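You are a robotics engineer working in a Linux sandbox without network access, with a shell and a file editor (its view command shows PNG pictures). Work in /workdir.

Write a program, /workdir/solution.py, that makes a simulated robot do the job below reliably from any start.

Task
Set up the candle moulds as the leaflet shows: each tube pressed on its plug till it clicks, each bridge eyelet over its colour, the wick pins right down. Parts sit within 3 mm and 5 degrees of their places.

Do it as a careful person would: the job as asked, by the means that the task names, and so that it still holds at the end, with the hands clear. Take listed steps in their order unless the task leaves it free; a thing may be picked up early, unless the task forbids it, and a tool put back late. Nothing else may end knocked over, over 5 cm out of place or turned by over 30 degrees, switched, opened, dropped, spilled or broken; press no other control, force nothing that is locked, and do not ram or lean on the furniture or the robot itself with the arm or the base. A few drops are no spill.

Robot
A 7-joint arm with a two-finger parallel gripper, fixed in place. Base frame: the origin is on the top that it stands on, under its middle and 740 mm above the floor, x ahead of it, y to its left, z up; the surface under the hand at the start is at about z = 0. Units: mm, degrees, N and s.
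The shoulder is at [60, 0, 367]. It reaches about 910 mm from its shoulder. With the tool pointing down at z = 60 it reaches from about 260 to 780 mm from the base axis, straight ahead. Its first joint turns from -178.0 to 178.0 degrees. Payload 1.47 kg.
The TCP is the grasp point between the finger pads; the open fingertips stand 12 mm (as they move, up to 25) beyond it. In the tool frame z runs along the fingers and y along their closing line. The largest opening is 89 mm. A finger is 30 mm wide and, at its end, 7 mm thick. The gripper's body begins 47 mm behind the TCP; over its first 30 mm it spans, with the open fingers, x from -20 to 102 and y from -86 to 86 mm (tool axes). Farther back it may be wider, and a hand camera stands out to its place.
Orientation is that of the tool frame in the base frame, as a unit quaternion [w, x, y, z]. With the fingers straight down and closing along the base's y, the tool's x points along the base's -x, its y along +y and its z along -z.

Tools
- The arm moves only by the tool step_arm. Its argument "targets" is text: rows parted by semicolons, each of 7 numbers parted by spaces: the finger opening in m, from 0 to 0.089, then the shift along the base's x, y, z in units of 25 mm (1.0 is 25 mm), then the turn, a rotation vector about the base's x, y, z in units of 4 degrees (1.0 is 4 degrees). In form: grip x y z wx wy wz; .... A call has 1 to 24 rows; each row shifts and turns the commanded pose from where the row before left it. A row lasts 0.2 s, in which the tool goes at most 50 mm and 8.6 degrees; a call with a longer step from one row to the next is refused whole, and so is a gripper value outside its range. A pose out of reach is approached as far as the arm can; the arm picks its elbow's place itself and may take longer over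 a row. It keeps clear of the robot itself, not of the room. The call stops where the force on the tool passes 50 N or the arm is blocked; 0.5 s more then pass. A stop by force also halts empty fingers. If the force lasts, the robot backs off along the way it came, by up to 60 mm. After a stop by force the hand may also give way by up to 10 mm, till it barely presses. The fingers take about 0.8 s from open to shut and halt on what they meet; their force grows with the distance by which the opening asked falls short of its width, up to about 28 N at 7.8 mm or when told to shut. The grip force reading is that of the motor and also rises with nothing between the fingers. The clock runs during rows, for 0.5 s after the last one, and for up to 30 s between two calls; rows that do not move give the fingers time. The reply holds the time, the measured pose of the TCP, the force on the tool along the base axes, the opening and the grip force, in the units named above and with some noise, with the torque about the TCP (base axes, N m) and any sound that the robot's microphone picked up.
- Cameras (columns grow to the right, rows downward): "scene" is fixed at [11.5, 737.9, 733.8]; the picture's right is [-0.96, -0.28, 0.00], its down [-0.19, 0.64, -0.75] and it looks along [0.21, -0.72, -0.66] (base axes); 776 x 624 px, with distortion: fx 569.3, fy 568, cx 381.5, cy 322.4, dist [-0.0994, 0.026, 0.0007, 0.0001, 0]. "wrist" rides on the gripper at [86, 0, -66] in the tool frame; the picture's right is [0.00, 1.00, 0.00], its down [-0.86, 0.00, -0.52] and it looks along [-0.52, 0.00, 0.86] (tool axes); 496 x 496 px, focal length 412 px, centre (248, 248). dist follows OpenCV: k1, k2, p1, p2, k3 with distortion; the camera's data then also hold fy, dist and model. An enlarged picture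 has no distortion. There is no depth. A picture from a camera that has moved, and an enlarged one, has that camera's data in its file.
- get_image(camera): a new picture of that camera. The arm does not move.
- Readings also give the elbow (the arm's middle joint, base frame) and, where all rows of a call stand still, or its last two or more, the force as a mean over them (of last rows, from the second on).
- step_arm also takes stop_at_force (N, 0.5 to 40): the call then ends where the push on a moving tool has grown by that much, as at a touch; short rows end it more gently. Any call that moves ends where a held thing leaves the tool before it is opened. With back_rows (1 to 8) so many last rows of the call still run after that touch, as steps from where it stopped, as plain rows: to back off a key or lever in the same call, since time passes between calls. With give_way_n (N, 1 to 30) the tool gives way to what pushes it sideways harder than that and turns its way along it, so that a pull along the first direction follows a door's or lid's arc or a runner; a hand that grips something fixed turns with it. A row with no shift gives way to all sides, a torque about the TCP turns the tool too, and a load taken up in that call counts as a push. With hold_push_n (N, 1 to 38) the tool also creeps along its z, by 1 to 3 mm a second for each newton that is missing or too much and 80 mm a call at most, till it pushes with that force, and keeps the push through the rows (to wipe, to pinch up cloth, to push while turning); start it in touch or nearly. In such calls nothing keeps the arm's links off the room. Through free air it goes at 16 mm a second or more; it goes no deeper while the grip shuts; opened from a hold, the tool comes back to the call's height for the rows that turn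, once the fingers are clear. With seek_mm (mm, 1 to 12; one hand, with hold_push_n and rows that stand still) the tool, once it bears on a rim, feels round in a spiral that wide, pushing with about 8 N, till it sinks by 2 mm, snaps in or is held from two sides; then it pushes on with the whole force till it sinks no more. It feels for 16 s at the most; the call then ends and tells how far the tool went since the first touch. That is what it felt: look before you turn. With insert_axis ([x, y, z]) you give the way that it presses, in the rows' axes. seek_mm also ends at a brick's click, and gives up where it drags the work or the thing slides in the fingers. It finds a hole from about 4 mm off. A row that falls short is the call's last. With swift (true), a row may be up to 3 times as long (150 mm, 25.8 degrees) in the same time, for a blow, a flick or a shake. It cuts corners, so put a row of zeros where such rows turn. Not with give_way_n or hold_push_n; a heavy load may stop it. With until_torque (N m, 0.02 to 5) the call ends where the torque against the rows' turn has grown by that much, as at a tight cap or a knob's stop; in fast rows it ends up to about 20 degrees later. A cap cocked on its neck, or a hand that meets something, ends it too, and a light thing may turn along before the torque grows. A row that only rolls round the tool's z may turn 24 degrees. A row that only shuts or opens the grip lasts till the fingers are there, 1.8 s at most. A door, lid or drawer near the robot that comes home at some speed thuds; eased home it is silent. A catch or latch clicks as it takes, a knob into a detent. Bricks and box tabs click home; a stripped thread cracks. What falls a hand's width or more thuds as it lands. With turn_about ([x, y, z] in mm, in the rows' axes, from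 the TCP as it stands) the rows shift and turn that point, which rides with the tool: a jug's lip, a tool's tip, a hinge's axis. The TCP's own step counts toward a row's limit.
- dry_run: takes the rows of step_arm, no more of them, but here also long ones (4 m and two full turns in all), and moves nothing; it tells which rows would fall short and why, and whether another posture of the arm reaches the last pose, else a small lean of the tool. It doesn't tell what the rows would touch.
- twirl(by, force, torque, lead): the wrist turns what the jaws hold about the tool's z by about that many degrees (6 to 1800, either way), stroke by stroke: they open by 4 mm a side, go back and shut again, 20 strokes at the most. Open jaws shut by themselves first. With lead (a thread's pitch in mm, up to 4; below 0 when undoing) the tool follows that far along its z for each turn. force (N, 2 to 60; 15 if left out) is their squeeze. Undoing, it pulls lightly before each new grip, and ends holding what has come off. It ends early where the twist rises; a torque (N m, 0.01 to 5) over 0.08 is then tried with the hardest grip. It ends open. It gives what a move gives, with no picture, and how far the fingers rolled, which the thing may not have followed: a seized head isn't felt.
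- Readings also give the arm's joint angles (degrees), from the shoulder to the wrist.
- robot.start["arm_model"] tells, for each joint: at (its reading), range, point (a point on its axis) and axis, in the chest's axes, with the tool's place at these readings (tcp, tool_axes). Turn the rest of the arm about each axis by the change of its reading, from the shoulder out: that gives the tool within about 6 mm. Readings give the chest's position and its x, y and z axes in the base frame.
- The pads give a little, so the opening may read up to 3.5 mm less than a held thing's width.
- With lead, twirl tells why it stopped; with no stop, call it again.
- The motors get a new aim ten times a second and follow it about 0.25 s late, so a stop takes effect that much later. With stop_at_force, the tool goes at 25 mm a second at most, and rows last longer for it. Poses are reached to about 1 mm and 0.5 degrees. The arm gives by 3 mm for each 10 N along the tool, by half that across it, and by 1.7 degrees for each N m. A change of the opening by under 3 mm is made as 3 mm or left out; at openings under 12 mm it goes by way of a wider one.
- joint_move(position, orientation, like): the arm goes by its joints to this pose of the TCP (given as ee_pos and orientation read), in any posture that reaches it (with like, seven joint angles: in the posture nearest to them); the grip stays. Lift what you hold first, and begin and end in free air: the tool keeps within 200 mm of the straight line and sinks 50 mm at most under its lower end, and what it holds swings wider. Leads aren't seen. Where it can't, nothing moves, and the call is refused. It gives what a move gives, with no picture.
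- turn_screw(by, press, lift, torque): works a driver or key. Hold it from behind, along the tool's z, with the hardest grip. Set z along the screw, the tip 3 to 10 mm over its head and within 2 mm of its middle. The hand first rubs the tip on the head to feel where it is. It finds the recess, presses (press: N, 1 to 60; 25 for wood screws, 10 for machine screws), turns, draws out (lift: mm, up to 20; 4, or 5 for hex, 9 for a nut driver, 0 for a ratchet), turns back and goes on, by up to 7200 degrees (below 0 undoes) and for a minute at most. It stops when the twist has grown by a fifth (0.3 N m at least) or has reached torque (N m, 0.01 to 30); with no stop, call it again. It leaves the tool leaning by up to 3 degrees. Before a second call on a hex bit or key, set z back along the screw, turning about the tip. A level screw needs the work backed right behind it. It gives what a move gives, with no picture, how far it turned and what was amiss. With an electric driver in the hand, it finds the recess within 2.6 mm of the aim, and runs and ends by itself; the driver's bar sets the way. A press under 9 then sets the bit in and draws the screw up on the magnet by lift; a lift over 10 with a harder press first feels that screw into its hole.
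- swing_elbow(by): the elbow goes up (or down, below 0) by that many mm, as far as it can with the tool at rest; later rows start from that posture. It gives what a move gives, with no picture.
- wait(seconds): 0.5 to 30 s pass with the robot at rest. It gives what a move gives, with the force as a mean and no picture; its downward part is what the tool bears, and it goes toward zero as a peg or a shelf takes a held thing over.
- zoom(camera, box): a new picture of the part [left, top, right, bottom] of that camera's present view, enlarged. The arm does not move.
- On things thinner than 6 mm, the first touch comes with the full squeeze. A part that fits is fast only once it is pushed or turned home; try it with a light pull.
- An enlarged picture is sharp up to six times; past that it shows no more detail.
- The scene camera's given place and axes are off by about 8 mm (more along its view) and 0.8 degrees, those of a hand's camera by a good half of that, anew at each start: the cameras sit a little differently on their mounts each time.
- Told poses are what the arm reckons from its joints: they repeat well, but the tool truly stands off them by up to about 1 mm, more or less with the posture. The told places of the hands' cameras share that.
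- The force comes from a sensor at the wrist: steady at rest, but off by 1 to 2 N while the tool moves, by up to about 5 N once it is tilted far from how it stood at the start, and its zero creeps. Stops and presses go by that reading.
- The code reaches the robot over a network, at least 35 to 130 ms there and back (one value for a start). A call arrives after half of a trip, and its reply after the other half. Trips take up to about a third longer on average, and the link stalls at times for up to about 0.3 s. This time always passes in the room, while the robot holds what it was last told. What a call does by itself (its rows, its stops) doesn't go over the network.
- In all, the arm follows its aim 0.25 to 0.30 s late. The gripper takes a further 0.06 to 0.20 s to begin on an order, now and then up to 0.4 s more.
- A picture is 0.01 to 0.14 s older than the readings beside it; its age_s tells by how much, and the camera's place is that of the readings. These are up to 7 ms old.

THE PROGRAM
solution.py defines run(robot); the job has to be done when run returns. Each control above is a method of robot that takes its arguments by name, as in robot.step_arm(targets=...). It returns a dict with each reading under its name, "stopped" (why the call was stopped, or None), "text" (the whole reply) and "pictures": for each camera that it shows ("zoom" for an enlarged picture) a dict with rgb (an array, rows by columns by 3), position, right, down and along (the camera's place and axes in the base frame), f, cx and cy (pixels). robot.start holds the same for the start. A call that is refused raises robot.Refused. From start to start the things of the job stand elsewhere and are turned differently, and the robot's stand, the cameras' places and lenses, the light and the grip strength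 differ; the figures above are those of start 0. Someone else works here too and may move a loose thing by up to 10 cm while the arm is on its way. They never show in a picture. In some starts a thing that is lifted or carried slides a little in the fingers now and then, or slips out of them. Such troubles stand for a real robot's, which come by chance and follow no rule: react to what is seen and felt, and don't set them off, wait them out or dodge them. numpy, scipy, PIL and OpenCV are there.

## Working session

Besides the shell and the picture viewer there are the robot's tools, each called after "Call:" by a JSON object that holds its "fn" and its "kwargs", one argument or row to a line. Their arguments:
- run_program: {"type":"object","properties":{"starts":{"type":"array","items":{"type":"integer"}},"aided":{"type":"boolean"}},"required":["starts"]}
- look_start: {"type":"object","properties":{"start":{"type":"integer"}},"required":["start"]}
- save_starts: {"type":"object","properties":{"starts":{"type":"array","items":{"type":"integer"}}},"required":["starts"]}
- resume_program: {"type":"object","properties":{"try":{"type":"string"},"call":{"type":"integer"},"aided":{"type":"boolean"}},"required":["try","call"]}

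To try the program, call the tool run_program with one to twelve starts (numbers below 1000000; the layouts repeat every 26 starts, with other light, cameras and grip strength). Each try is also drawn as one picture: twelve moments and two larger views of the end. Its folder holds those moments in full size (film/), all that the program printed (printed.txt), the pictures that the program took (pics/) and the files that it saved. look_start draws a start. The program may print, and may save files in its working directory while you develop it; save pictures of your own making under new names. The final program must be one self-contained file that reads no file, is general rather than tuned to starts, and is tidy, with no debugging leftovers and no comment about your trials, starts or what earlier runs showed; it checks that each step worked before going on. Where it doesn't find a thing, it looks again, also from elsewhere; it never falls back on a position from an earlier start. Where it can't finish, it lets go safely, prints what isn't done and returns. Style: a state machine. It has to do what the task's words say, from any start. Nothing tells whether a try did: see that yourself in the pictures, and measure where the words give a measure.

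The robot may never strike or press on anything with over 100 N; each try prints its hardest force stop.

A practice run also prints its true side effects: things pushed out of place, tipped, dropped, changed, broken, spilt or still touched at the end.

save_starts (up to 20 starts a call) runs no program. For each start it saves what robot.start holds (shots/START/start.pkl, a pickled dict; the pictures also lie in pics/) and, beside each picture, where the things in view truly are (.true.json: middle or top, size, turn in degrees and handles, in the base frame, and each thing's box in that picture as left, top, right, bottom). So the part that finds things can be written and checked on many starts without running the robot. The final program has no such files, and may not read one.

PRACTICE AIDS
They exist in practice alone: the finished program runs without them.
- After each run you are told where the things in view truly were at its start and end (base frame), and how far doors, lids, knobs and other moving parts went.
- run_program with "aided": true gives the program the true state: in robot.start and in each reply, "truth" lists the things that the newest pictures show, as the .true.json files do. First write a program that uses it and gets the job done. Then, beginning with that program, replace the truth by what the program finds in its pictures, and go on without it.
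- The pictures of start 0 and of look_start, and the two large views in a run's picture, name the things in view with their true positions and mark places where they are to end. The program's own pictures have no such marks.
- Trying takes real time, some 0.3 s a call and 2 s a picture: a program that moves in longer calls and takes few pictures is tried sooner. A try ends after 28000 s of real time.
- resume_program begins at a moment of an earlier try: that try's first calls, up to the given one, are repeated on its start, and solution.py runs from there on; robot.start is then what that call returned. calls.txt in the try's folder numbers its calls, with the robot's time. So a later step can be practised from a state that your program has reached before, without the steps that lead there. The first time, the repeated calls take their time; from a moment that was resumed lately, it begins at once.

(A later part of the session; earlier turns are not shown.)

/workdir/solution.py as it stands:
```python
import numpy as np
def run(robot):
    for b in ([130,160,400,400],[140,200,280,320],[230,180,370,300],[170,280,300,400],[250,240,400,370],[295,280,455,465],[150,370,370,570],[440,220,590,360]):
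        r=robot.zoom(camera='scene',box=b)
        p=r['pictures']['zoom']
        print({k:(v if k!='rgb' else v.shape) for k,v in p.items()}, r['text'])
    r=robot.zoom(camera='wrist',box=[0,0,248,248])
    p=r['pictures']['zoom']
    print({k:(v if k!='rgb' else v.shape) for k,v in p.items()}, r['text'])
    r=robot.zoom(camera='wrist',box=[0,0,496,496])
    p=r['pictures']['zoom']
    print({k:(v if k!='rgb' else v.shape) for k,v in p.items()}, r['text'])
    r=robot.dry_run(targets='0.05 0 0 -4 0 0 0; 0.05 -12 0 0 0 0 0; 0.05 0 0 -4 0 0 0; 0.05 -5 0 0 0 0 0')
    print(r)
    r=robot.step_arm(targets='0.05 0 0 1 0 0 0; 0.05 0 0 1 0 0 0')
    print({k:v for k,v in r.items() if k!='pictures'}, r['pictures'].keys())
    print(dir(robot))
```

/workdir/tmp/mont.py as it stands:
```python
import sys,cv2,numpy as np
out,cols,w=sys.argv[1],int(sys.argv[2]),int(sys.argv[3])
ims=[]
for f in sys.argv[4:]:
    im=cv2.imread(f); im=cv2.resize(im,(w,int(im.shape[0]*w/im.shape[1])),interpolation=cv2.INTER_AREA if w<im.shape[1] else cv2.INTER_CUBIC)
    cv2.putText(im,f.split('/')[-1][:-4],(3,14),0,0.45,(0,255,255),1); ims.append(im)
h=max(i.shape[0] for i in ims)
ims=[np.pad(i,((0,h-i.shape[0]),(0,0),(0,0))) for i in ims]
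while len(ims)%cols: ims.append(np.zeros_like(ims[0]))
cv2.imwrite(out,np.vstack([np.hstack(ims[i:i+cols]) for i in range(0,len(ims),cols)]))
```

View /workdir/tmp/a.png

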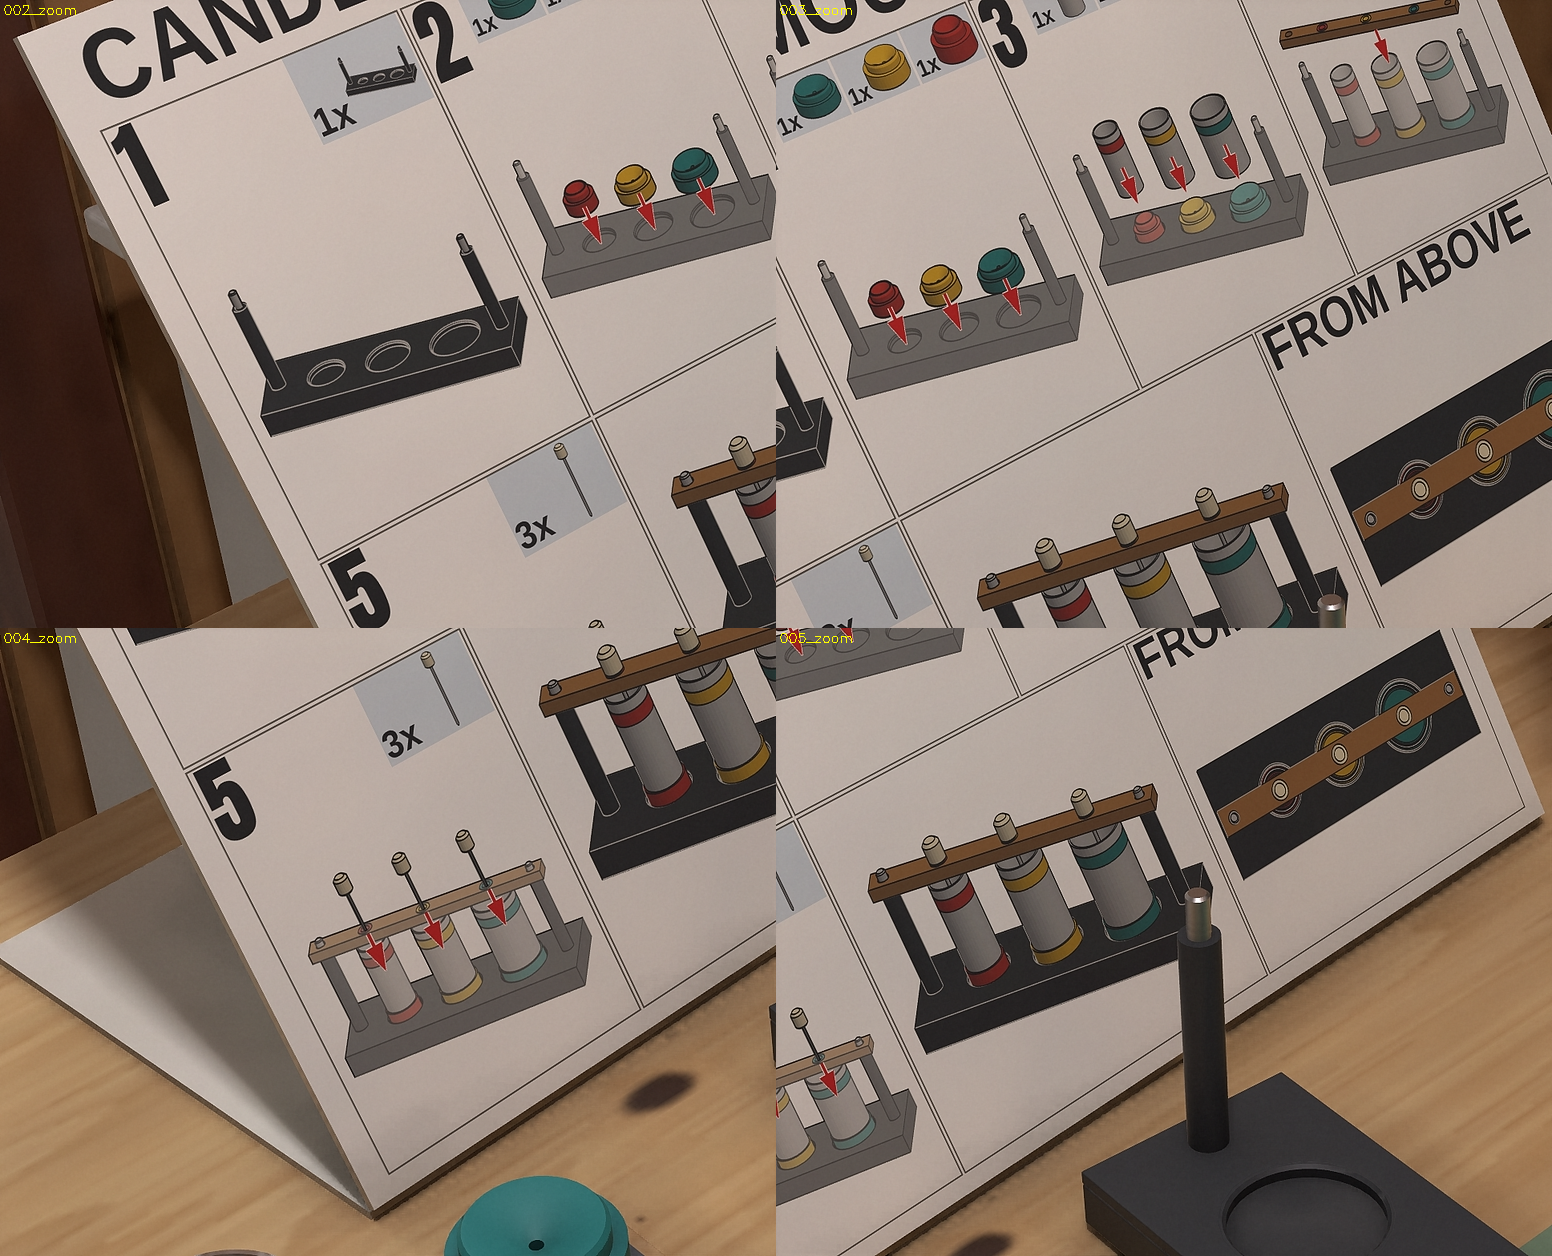

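View /workdir/tmp/b.png

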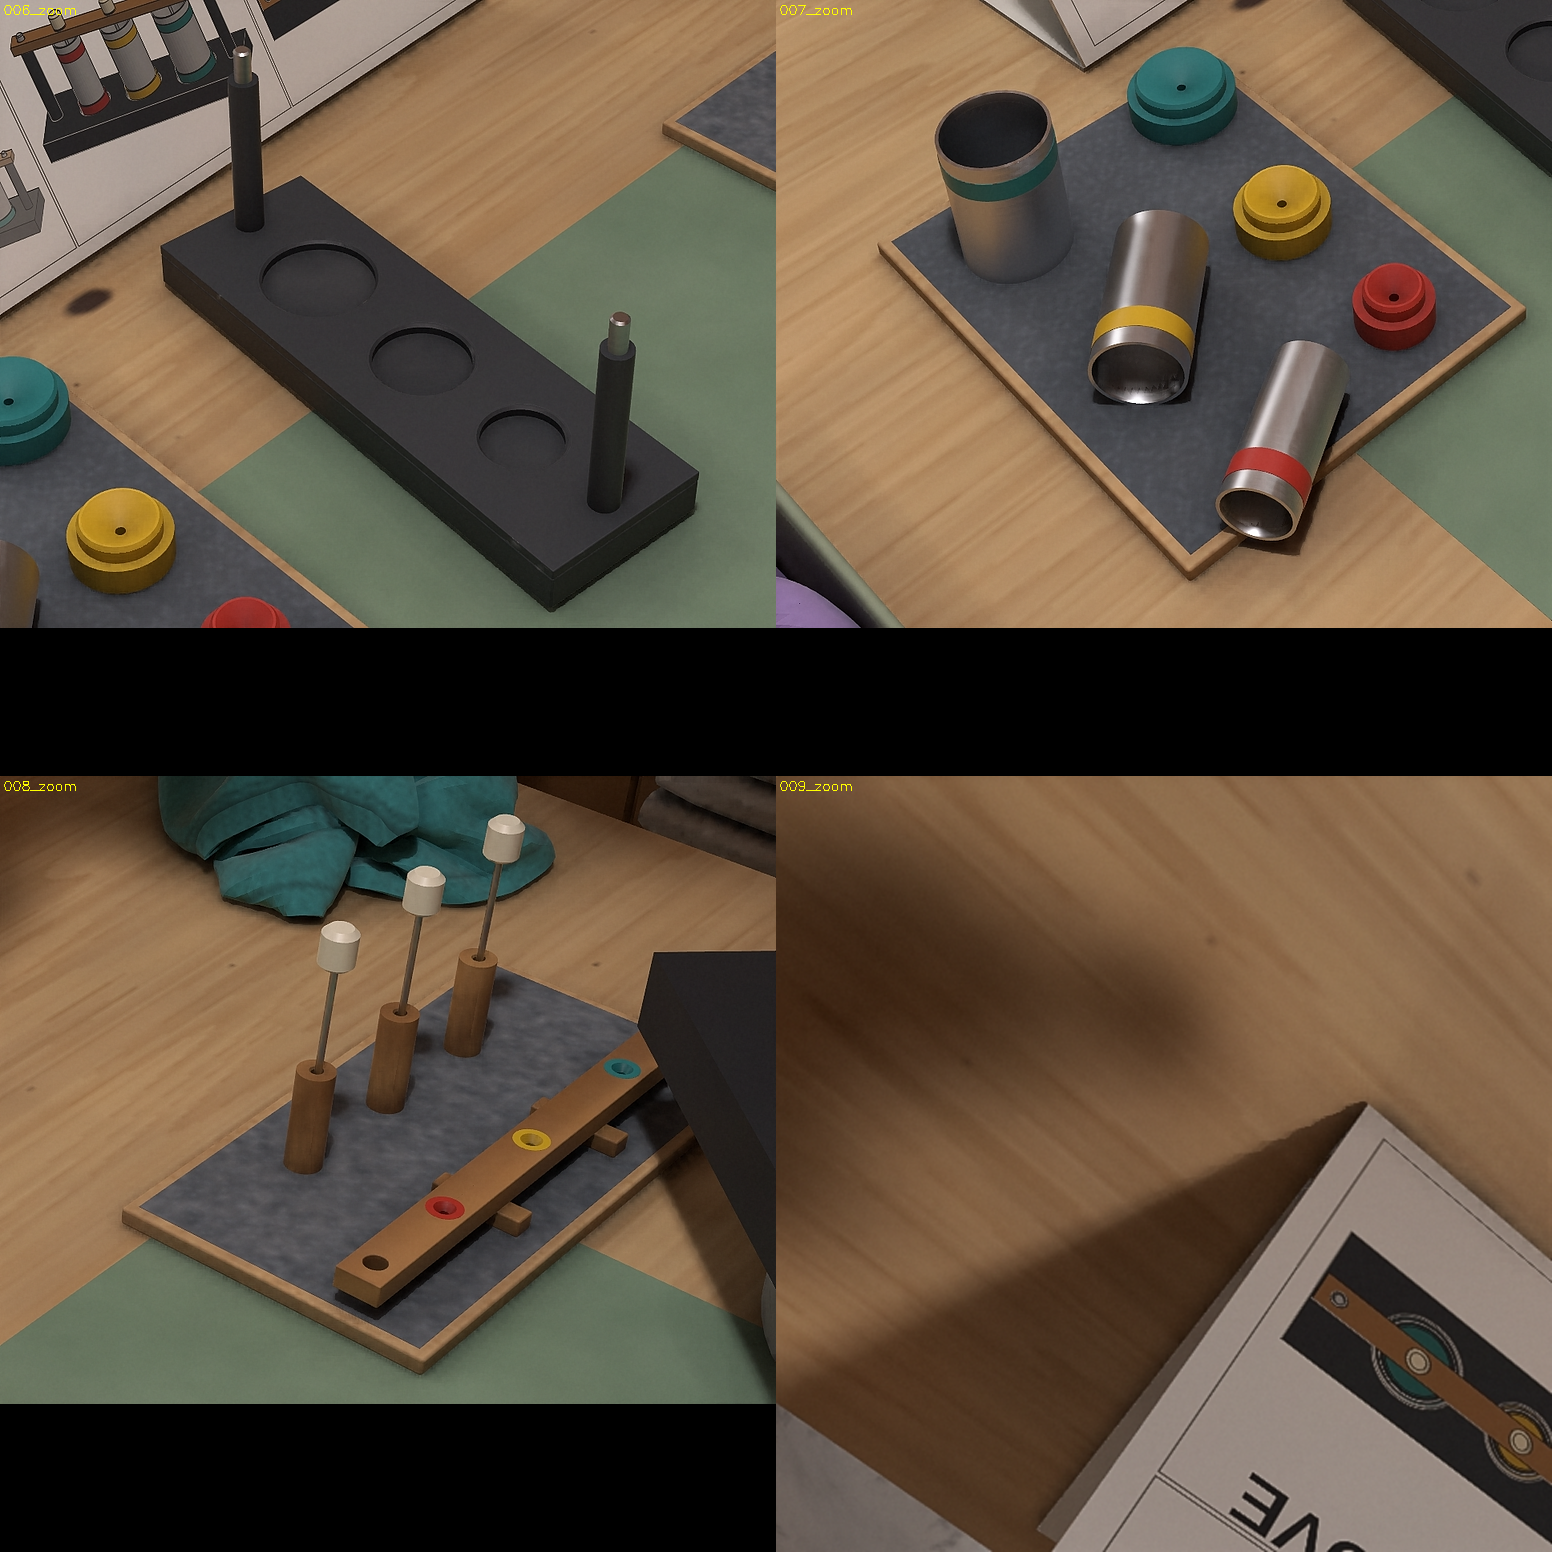

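```bash
cd /workdir; mkdir -p dev; cat > dev/xlib.py <<'E'
import numpy as np, pickle, os
from scipy.spatial.transform import Rotation as Rot
def qR(q): return Rot.from_quat([q[1],q[2],q[3],q[0]]).as_matrix()
def Rq(R):
    q=Rot.from_matrix(R).as_quat(); return [float(q[3]),float(q[0]),float(q[1]),float(q[2])]
DOWN=np.diag([-1.,1,-1])
def ori(yaw,tilt=0,roll=0):
    return Rot.from_euler('z',yaw,degrees=True).as_matrix()@Rot.from_euler('y',tilt,degrees=True).as_matrix()@Rot.from_euler('x',roll,degrees=True).as_matrix()@DOWN
class X:
    def __init__(s,robot):
        s.r=robot; s.last=robot.start; s.p=np.array(s.last['ee_pos'],float); s.R=qR(s.last['orientation']); s.g=0.089; s.log=[]; s.n=0
    def rec(s,r,tag):
        if 'ee_pos' in r: s.last=r
        s.n+=1
        s.log.append((tag,{k:v for k,v in r.items()},{k:v for k,v in s.last.items() if k not in('pictures','truth')}))
        return r
    def go(s,p=None,R=None,g=None,step=45,hold=2,say=True,**kw):
        p=s.p if p is None else np.array(p,float); R=s.R if R is None else R
        if g is not None: s.g=g/1000
        w=Rot.from_matrix(R@s.R.T).as_rotvec(degrees=True); d=p-s.p
        n=int(max(1,np.ceil(np.linalg.norm(d)/step),np.ceil(np.linalg.norm(w)/8)))
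        rows=['%.4f %.5f %.5f %.5f %.5f %.5f %.5f'%(s.g,*(d/n/25),*(w/n/4))]*n+['%.4f 0 0 0 0 0 0'%s.g]*hold
        for i in range(0,len(rows),24):
            r=s.rec(s.r.step_arm(targets=';'.join(rows[i:i+24]),**kw),'go')
            if r['stopped']: break
        if r['stopped'] or np.linalg.norm(np.array(r['ee_pos'])-p)>3:
            print('  !!',r['text'].replace('\n',' | '))
            s.p=np.array(r['ee_pos']); s.R=qR(r['orientation'])
        else: s.p,s.R=p,R
        if say: print('go',np.round(p,1),r['ee_pos'],r['joint angles'],r['wrist_force'],r['opening'],r['grasp_force'],r['time_s'])
        return r
    def jm(s,p,R,like=None):
        kw={} if like is None else {'like':[float(x) for x in like]}
        r=s.rec(s.r.joint_move(position=[float(x) for x in p],orientation=Rq(R),**kw),'jm')
        s.p=np.array(p,float); s.R=R
        print('jm',np.round(p,1),r['text'].replace('\n',' | '))
        return r
    def cam(s,name='wrist'):
        if name=='wrist':
            p=np.array(s.last['ee_pos']);R=qR(s.last['orientation'])
            return dict(position=p+R@[86,0,-66],right=R[:,1],down=R@[-.856,0,-.517],along=R@[-.517,0,.856],f=411.9,cx=248,cy=248)
        return s.r.start['pictures']['scene']
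    def pic(s,name='wrist',tag=''):
        return s.rec(s.r.get_image(camera=name),tag)
    def zoom(s,P,size,name='wrist',tag=''):
        c=s.cam(name); d=np.array(P)-c['position']; z=d@c['along']
        u=c['cx']+c['f']*(d@c['right'])/z; v=c['cy']+c['f']*(d@c['down'])/z; h=c['f']*size/z/2
        W,H=(496,496) if name=='wrist' else (776,624)
        b=[int(max(0,u-h)),int(max(0,v-h)),int(min(W,u+h)),int(min(H,v+h))]
        try: return s.rec(s.r.zoom(camera=name,box=b),tag)
        except s.r.Refused as e: print('zoom refused',b,e)
    def aim(s,P,R,dist):
        return np.array(P)-dist*(R@[-.517,0,.856])-R@[86,0,-66]
    def save(s): pickle.dump(s.log,open('log.pkl','wb'))
def thing(robot,name): return [t for t in robot.start['truth'] if t['name']==name]
E
cat dev/xlib.py > solution.py; cat >> solution.py <<'E'
def run(robot):
    print(os.getcwd(), os.path.exists('/workdir/dev'))
    x=X(robot)
    x.go([400,0,330],ori(0))
    x.go([420,330,260],ori(0))
    for g in (89,40,0):
        x.go(g=g,hold=4); x.zoom(x.p+[0,0,110],330,'scene',f'grip{g}'); x.pic('wrist',f'fing{g}')
    x.go(R=ori(80),g=89)
    for g in (89,40,0):
        x.go(g=g,hold=4); x.zoom(x.p+[0,0,110],330,'scene',f'grip{g}')
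    x.go(g=89,R=ori(0))
    for name in ('red mould plug','yellow mould plug','teal mould plug','stout mould tube'):
        P=np.array(thing(robot,name)[0]['centre'])
        for yaw,tilt in ((20,0),(60,31)):
            R=ori(yaw,tilt); x.go(x.aim(P,R,260),R); x.zoom(P,70 if 'plug' in name else 110,tag=name)
    x.go([400,100,330],ori(0))
    P=np.array(thing(robot,'candle mould stand')[0]['centre']); P[2]=40
    for yaw,tilt in ((40,0),(0,20),(-40,15),(-10,-15)):
        R=ori(yaw,tilt); x.go(x.aim(P,R,380),R); x.pic(tag='stand')
        a=np.radians(-51); u=np.array([np.cos(a),np.sin(a),0])
        for k in (-1,0,1): x.zoom(P+k*u*80+[0,0,-20],110,tag='stand')
        for k in (-1,1): x.zoom(P+k*u*118+[0,0,75],50,tag='post')
    x.save()
E
```

```text
(no output)
```

Call:
{"fn": "run_program", "kwargs": {
  "starts": [4],
  "aided": true
}}

```text
start 4: the program ran to its end; ended at 55 s after 64 calls; force stops 0; side effects: none; picture: runs/005_start4/film.png
truly, at the start (base frame, mm): candle mould stand middle [480.0, 97.0, 62.0], turned -51.0 degrees; red mould plug middle [549.0, 252.0, 19.0], turned -137.0 degrees; wick pin middle [264.0, -124.0, 63.0], turned -135.0 degrees; yellow mould plug middle [601.0, 197.0, 19.0], turned -137.0 degrees; wick pin middle [222.0, -166.0, 63.0], turned -135.0 degrees; teal mould plug middle [654.0, 121.0, 19.0], turned -31.0 degrees; wick pin middle [179.0, -209.0, 63.0], turned -135.0 degrees; pin bridge middle [173.0, -117.0, 21.0], turned -135.0 degrees; slim mould tube middle [590.0, 323.0, 24.0], turned -81.0 degrees; middle mould tube middle [650.0, 258.0, 28.0], turned 179.0 degrees; stout mould tube middle [717.0, 204.0, 43.0], turned -137.0 degrees; leaflet middle [638.0, -133.0,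 133.0], turned -132.0 degrees; pin board middle [198.0, -141.0, 27.0], turned -135.0 degrees
truly, at the end (base frame, mm): candle mould stand middle [480.0, 97.0, 62.0], turned -51.0 degrees; red mould plug middle [549.0, 252.0, 19.0], turned -137.0 degrees; wick pin middle [264.0, -124.0, 63.0], turned -135.0 degrees; yellow mould plug middle [601.0, 197.0, 19.0], turned -137.0 degrees; teal mould plug middle [654.0, 121.0, 19.0], turned -31.0 degrees; wick pin middle [179.0, -209.0, 63.0], turned -135.0 degrees; pin bridge middle [173.0, -117.0, 21.0], turned -135.0 degrees; slim mould tube middle [590.0, 323.0, 24.0], turned -81.0 degrees; middle mould tube middle [650.0, 258.0, 28.0], turned 179.0 degrees; stout mould tube middle [717.0, 204.0, 43.0], turned -137.0 degrees; pin board middle [198.0, -141.0, 27.0], turned -135.0 degrees; tube board middle [637.0, 224.0, 4.0], turned -137.0 degrees; leaflet middle [638.0, -133.0, 133.0], turned -132.0 degrees
-86.5, 84.4, 22.1, 70.9, 113.7, 127.3] | elbow: [335.0, 112.1, 390.0] | out of reach, approached as far as the arm can: row 7 (row 7: the arm is stretched; short by 8.0 mm and 4.0 degrees) | joints allow a turn about the tool's z of: [40.0, -310.0] | chest position: [-0.0, -0.0, 367.0] | chest axes: [[1.0, 0.0, 0.0], [0.0, 1.0, 0.0], [0.0, 0.0, 1.0]]
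go [673.6 154.9 178.1] [667.9, 149.8, 179.2] [-147.6, -86.5, 84.4, 22.1, 70.9, 113.7, 127.3] [-0.4, -0.4, 0.4] 88.8 0.0 38.4
go [671.5 187.4 199.6] [671.1, 187.4, 199.5] [-120.2, -86.4, 81.9, 75.4, 88.6, 98.8, 144.3] [-0.2, -0.1, 0.2] 88.8 0.0 40.7
  !! time_s: 42.3 | ee_pos: [695.7, 206.9, 200.6] | orientation: [-0.093, -0.3, 0.948, -0.054] | wrist_force: [0.2, -0.4, 0.4] | moment: [0.07, 0.02, -0.01] | opening: 88.8 | grasp_force: 0.0 | joint angles: [-148.1, -83.2, 84.5, 22.9, 84.2, 108.0, 151.9] | elbow: [334.0, 108.9, 407.1] | out of reach, approached as far as the arm can: row 3 (row 3: the arm is stretched; short by 4.0 mm and 2.0 degrees) | joints allow a turn about the tool's z of: [20.0, -330.0] | chest position: [-0.0, -0.0, 367.0] | chest axes: [[1.0, 0.0, 0.0], [0.0, 1.0, 0.0], [0.0, 0.0, 1.0]]
go [736.6 237.9 202.1] [695.7, 206.9, 200.6] [-148.1, -83.2, 84.5, 22.9, 84.2, 108.0, 151.9] [0.2, -0.4, 0.4] 88.8 0.0 42.3
go [400. 100. 330.] [400.3, 100.0, 330.3] [-85.0, -89.2, 54.9, 130.9, 64.7, 115.4, 137.8] [0.0, -0.2, 0.2] 88.8 0.0 45.3
go [395.4  26.  299.3] [395.5, 25.8, 299.8] [-86.0, -82.4, 59.8, 138.7, 61.8, 103.1, 89.8] [0.1, 0.1, 0.4] 88.8 0.1 47.3
go [464.9  97.  321.4] [465.0, 96.4, 321.8] [-106.1, -77.8, 68.6, 102.0, 59.7, 123.7, 140.9] [0.0, -0.5, 0.3] 88.8 0.0 49.9
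go [449.7 122.4 319. ] [450.6, 121.8, 319.3] [-109.1, -95.6, 54.0, 113.0, 78.8, 140.0, 175.2] [0.0, -0.2, 0.2] 88.8 0.0 52.4
  !! time_s: 54.6 | ee_pos: [322.3, 126.1, 267.5] | orientation: [0.109, 0.109, 0.988, -0.009] | wrist_force: [0.1, 0.0, 0.2] | moment: [-0.01, 0.03, 0.0] | opening: 88.8 | grasp_force: 0.1 | joint angles: [-58.4, -115.9, 56.2, 156.4, 74.5, 115.3, 161.6] | elbow: [-47.8, 258.1, 265.0] | out of reach, approached as far as the arm can: row 6 (row 6: the arm would meet the robot's body; short by 14.0 mm and 4.0 degrees) | joints allow a turn about the tool's z of: [10.0, 0.0] | chest position: [-0.1, -0.0, 367.0] | chest axes: [[1.0, 0.0001, 0.0], [-0.0001, 1.0, 0.0], [0.0, 0.0, 1.0]]
go [308.8 127.2 261.9] [322.3, 126.1, 267.5] [-58.4, -115.9, 56.2, 156.4, 74.5, 115.3, 161.6] [0.1, 0.0, 0.2] 88.8 0.1 54.6
```

```bash
cd /workdir; R=runs/005_start4; cut -c1-200 $R/printed.txt | head -22; ls $R $R/pics | tr '\n' ' '; P=$R/pics; python3 tmp/mont.py tmp/a.png 3 660 $(ls $P/*zoom.png | head -6)
```

```text
/workdir/runs/005_start4 True
go [400.   0. 330.] [400.4, 0.3, 330.3] [-38.2, -30.8, 33.3, 140.2, 17.8, 67.3, 164.2] [-0.1, -0.2, 0.1] 88.8 0.1 1.8
go [420. 330. 260.] [420.1, 330.5, 259.8] [-72.4, -90.1, 69.5, 112.1, 82.0, 109.0, 174.2] [0.0, -0.1, 0.1] 88.8 0.1 5.5
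go [420. 330. 260.] [420.2, 330.2, 259.9] [-72.4, -90.1, 69.5, 112.1, 82.0, 109.0, 174.2] [-0.1, -0.1, 0.1] 88.8 0.1 7.2
go [420. 330. 260.] [420.2, 330.2, 259.8] [-72.4, -90.1, 69.5, 112.2, 82.0, 109.0, 174.2] [-0.1, -0.1, 0.2] 39.6 0.1 9.5
go [420. 330. 260.] [420.2, 330.2, 259.8] [-72.4, -90.1, 69.5, 112.2, 82.0, 109.0, 174.2] [-0.1, -0.1, 0.2] 0.0 22.4 11.6
go [420. 330. 260.] [420.2, 329.6, 260.0] [-71.0, -85.7, 72.1, 112.3, 79.0, 105.0, 94.9] [0.1, -0.1, 0.1] 88.8 0.1 15.0
go [420. 330. 260.] [420.2, 329.6, 260.0] [-71.0, -85.7, 72.0, 112.3, 79.0, 105.0, 95.0] [0.0, -0.1, 0.1] 88.8 0.0 16.6
go [420. 330. 260.] [420.2, 329.6, 259.9] [-71.0, -85.7, 72.1, 112.3, 78.9, 105.0, 94.7] [-0.1, -0.2, 0.3] 39.6 0.0 18.9
go [420. 330. 260.] [420.2, 329.6, 259.9] [-71.0, -85.7, 72.1, 112.3, 78.9, 105.0, 94.7] [0.0, -0.1, 0.2] 0.0 22.7 21.2
go [420. 330. 260.] [420.2, 330.0, 260.1] [-72.1, -89.5, 69.8, 112.2, 81.6, 108.4, 174.1] [-0.1, -0.1, 0.4] 88.8 0.0 24.4
go [503.5 235.4 175.6] [504.2, 235.2, 175.8] [-85.5, -93.6, 79.9, 113.6, 89.2, 100.6, 141.0] [0.0, -0.1, 0.5] 88.8 0.1 26.2
go [568.6 285.9 178.1] [569.0, 285.9, 179.0] [-119.7, -88.1, 83.4, 45.5, 69.1, 116.7, 127.9] [-0.5, -0.9, 0.3] 88.8 0.0 28.7
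go [555.5 180.4 175.6] [555.6, 179.6, 175.2] [-97.3, -91.7, 81.0, 107.7, 88.8, 99.3, 135.0] [0.0, 0.3, 0.2] 88.8 0.0 31.2
go [620.6 230.9 178.1] [620.5, 230.4, 178.3] [-134.5, -87.2, 84.2, 30.5, 69.6, 116.2, 128.3] [-0.3, -0.6, 0.4] 88.8 0.0 33.7
go [608.5 104.4 175.6] [608.6, 103.7, 175.8] [-111.1, -89.8, 82.2, 100.2, 88.3, 97.6, 128.5] [0.0, 0.1, 0.5] 88.8 0.0 36.1
  !! time_s: 38.4 | ee_pos: [667.9, 149.8, 179.2] | orientation: [-0.215, -0.463, 0.851, -0.124] | wrist_force: [-0.4, -0.4, 0.4] | moment: [0.1, -0.07, 0.01] | opening: 88.8 | grasp_force: 0.0 | join
go [673.6 154.9 178.1] [667.9, 149.8, 179.2] [-147.6, -86.5, 84.4, 22.1, 70.9, 113.7, 127.3] [-0.4, -0.4, 0.4] 88.8 0.0 38.4
go [671.5 187.4 199.6] [671.1, 187.4, 199.5] [-120.2, -86.4, 81.9, 75.4, 88.6, 98.8, 144.3] [-0.2, -0.1, 0.2] 88.8 0.0 40.7
  !! time_s: 42.3 | ee_pos: [695.7, 206.9, 200.6] | orientation: [-0.093, -0.3, 0.948, -0.054] | wrist_force: [0.2, -0.4, 0.4] | moment: [0.07, 0.02, -0.01] | opening: 88.8 | grasp_force: 0.0 | joint 
go [736.6 237.9 202.1] [695.7, 206.9, 200.6] [-148.1, -83.2, 84.5, 22.9, 84.2, 108.0, 151.9] [0.2, -0.4, 0.4] 88.8 0.0 42.3
go [400. 100. 330.] [400.3, 100.0, 330.3] [-85.0, -89.2, 54.9, 130.9, 64.7, 115.4, 137.8] [0.0, -0.2, 0.2] 88.8 0.0 45.3
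runs/005_start4: calls.txt film film.png log.pkl pics printed.txt solution.py  runs/005_start4/pics: 000_scene.json 000_scene.png 000_wrist.json 000_wrist.png 005_zoom.json 005_zoom.png 006_wrist.json 006_wrist.png 008_zoom.json 008_zoom.png 009_wrist.json 009_wrist.png 012_zoom.json 012_zoom.png 013_wrist.json 013_wrist.png 016_zoom.json 016_zoom.png 019_zoom.json 019_zoom.png 021_zoom.json 021_zoom.png 025_zoom.json 025_zoom.png 027_zoom.json 027_zoom.png 030_zoom.json 030_zoom.png 032_zoom.json 032_zoom.png 034_zoom.json 034_zoom.png 037_zoom.json 037_zoom.png 039_zoom.json 039_zoom.png 041_zoom.json 041_zoom.png 045_wrist.json 045_wrist.png 046_zoom.json 046_zoom.png 047_zoom.json 047_zoom.png 048_zoom.json 048_zoom.png 049_zoom.json 049_zoom.png 050_zoom.json 050_zoom.png 052_wrist.json 052_wrist.png 053_zoom.json 053_zoom.png 054_zoom.json 054_zoom.png 055_zoom.json 055_zoom.png 056_zoom.json 056_zoom.png 057_zoom.json 057_zoom.png 060_wrist.json 060_wrist.png 061_zoom.json 061_zoom.png 062_zoom.json 062_zoom.png 063_zoom.json 063_zoom.png 064_zoom.json 064_zoom.png 065_zoom.json 065_zoom.png 067_wrist.json 067_wrist.png 068_zoom.json 068_zoom.png 069_zoom.json 069_zoom.png 070_zoom.json 070_zoom.png 071_zoom.json 071_zoom.png 072_zoom.json 072_zoom.png 
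```

View /workdir/tmp/a.png

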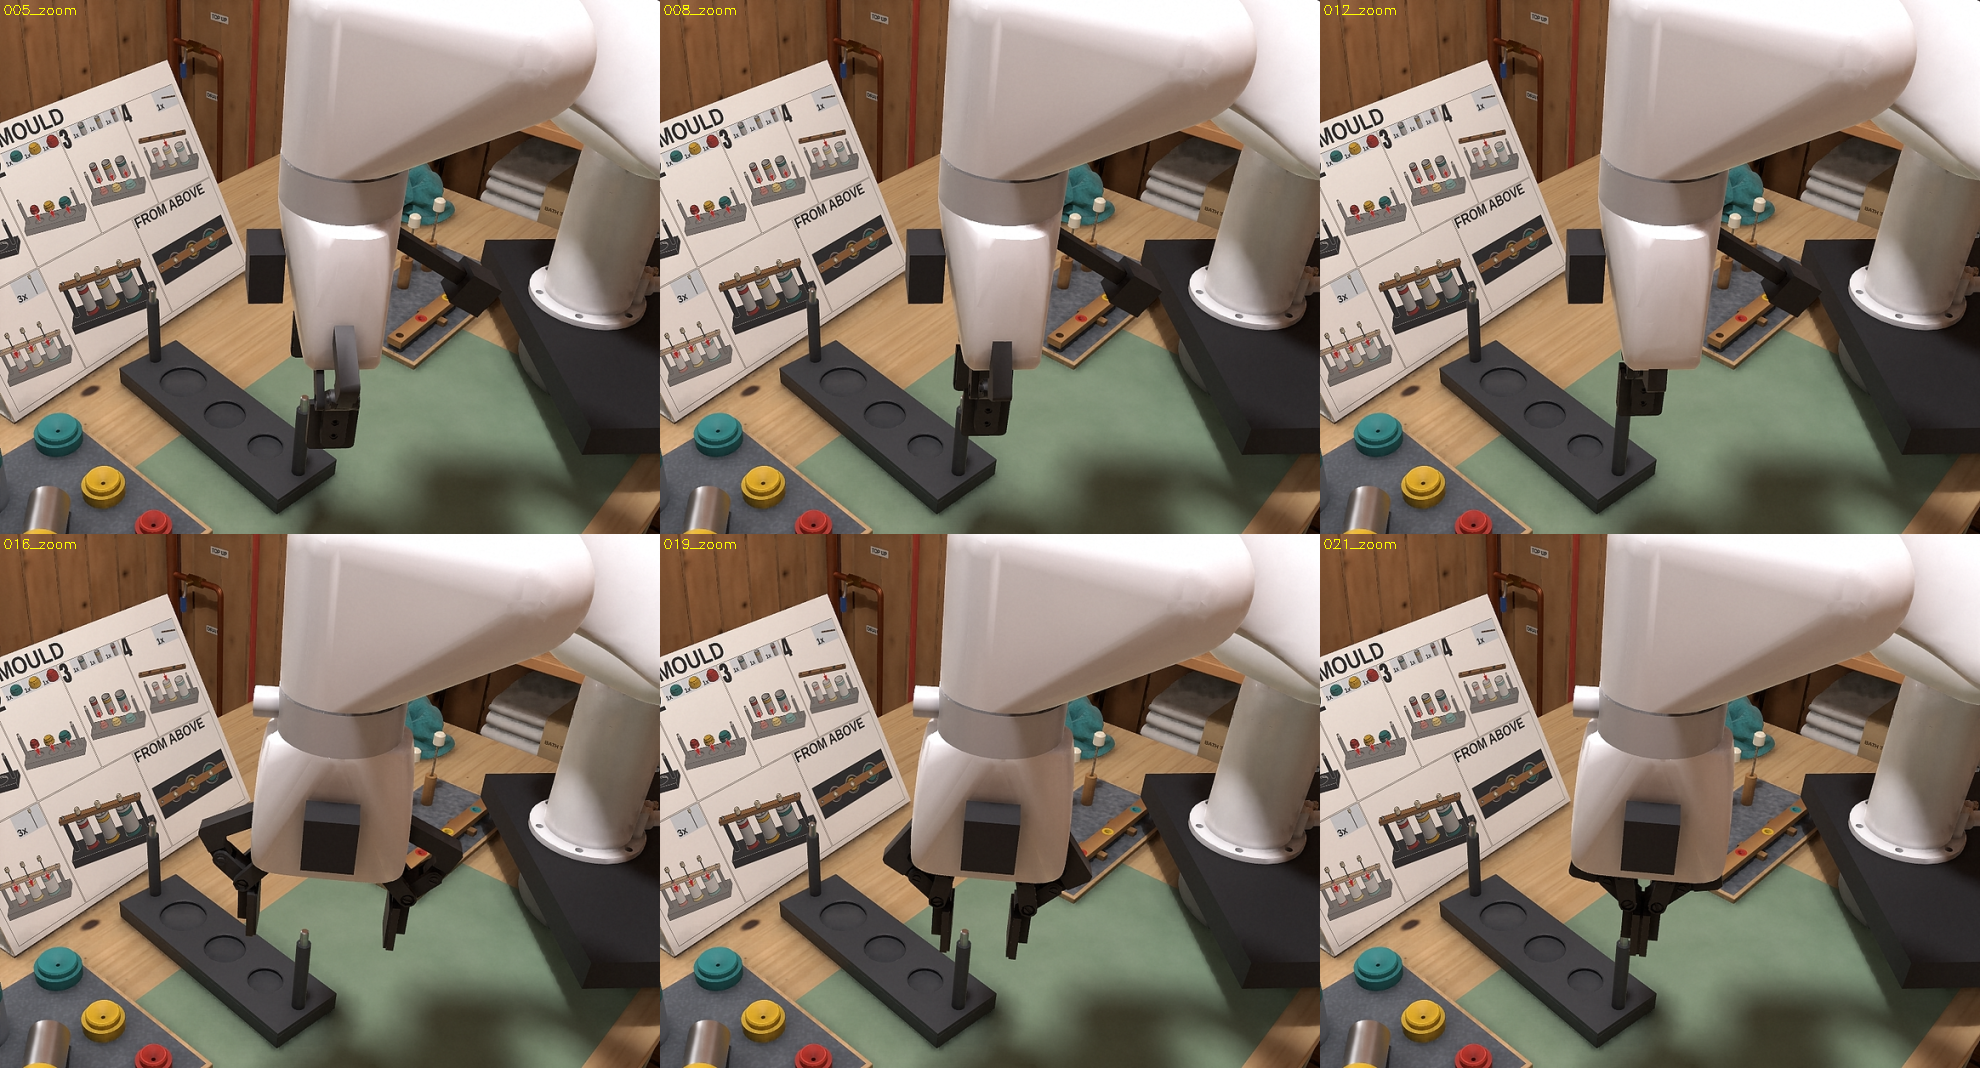

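```bash
cd /workdir; P=runs/005_start4/pics; python3 tmp/mont.py tmp/a.png 4 496 $P/0{25,27,30,32,34,37,39,41,06,09,13,45}_[zw]*.png;  python3 tmp/mont.py tmp/b.png 4 496 $P/0{46,47,48,49,53,54,55,57}_zoom.png
```

```text
(no output)
```

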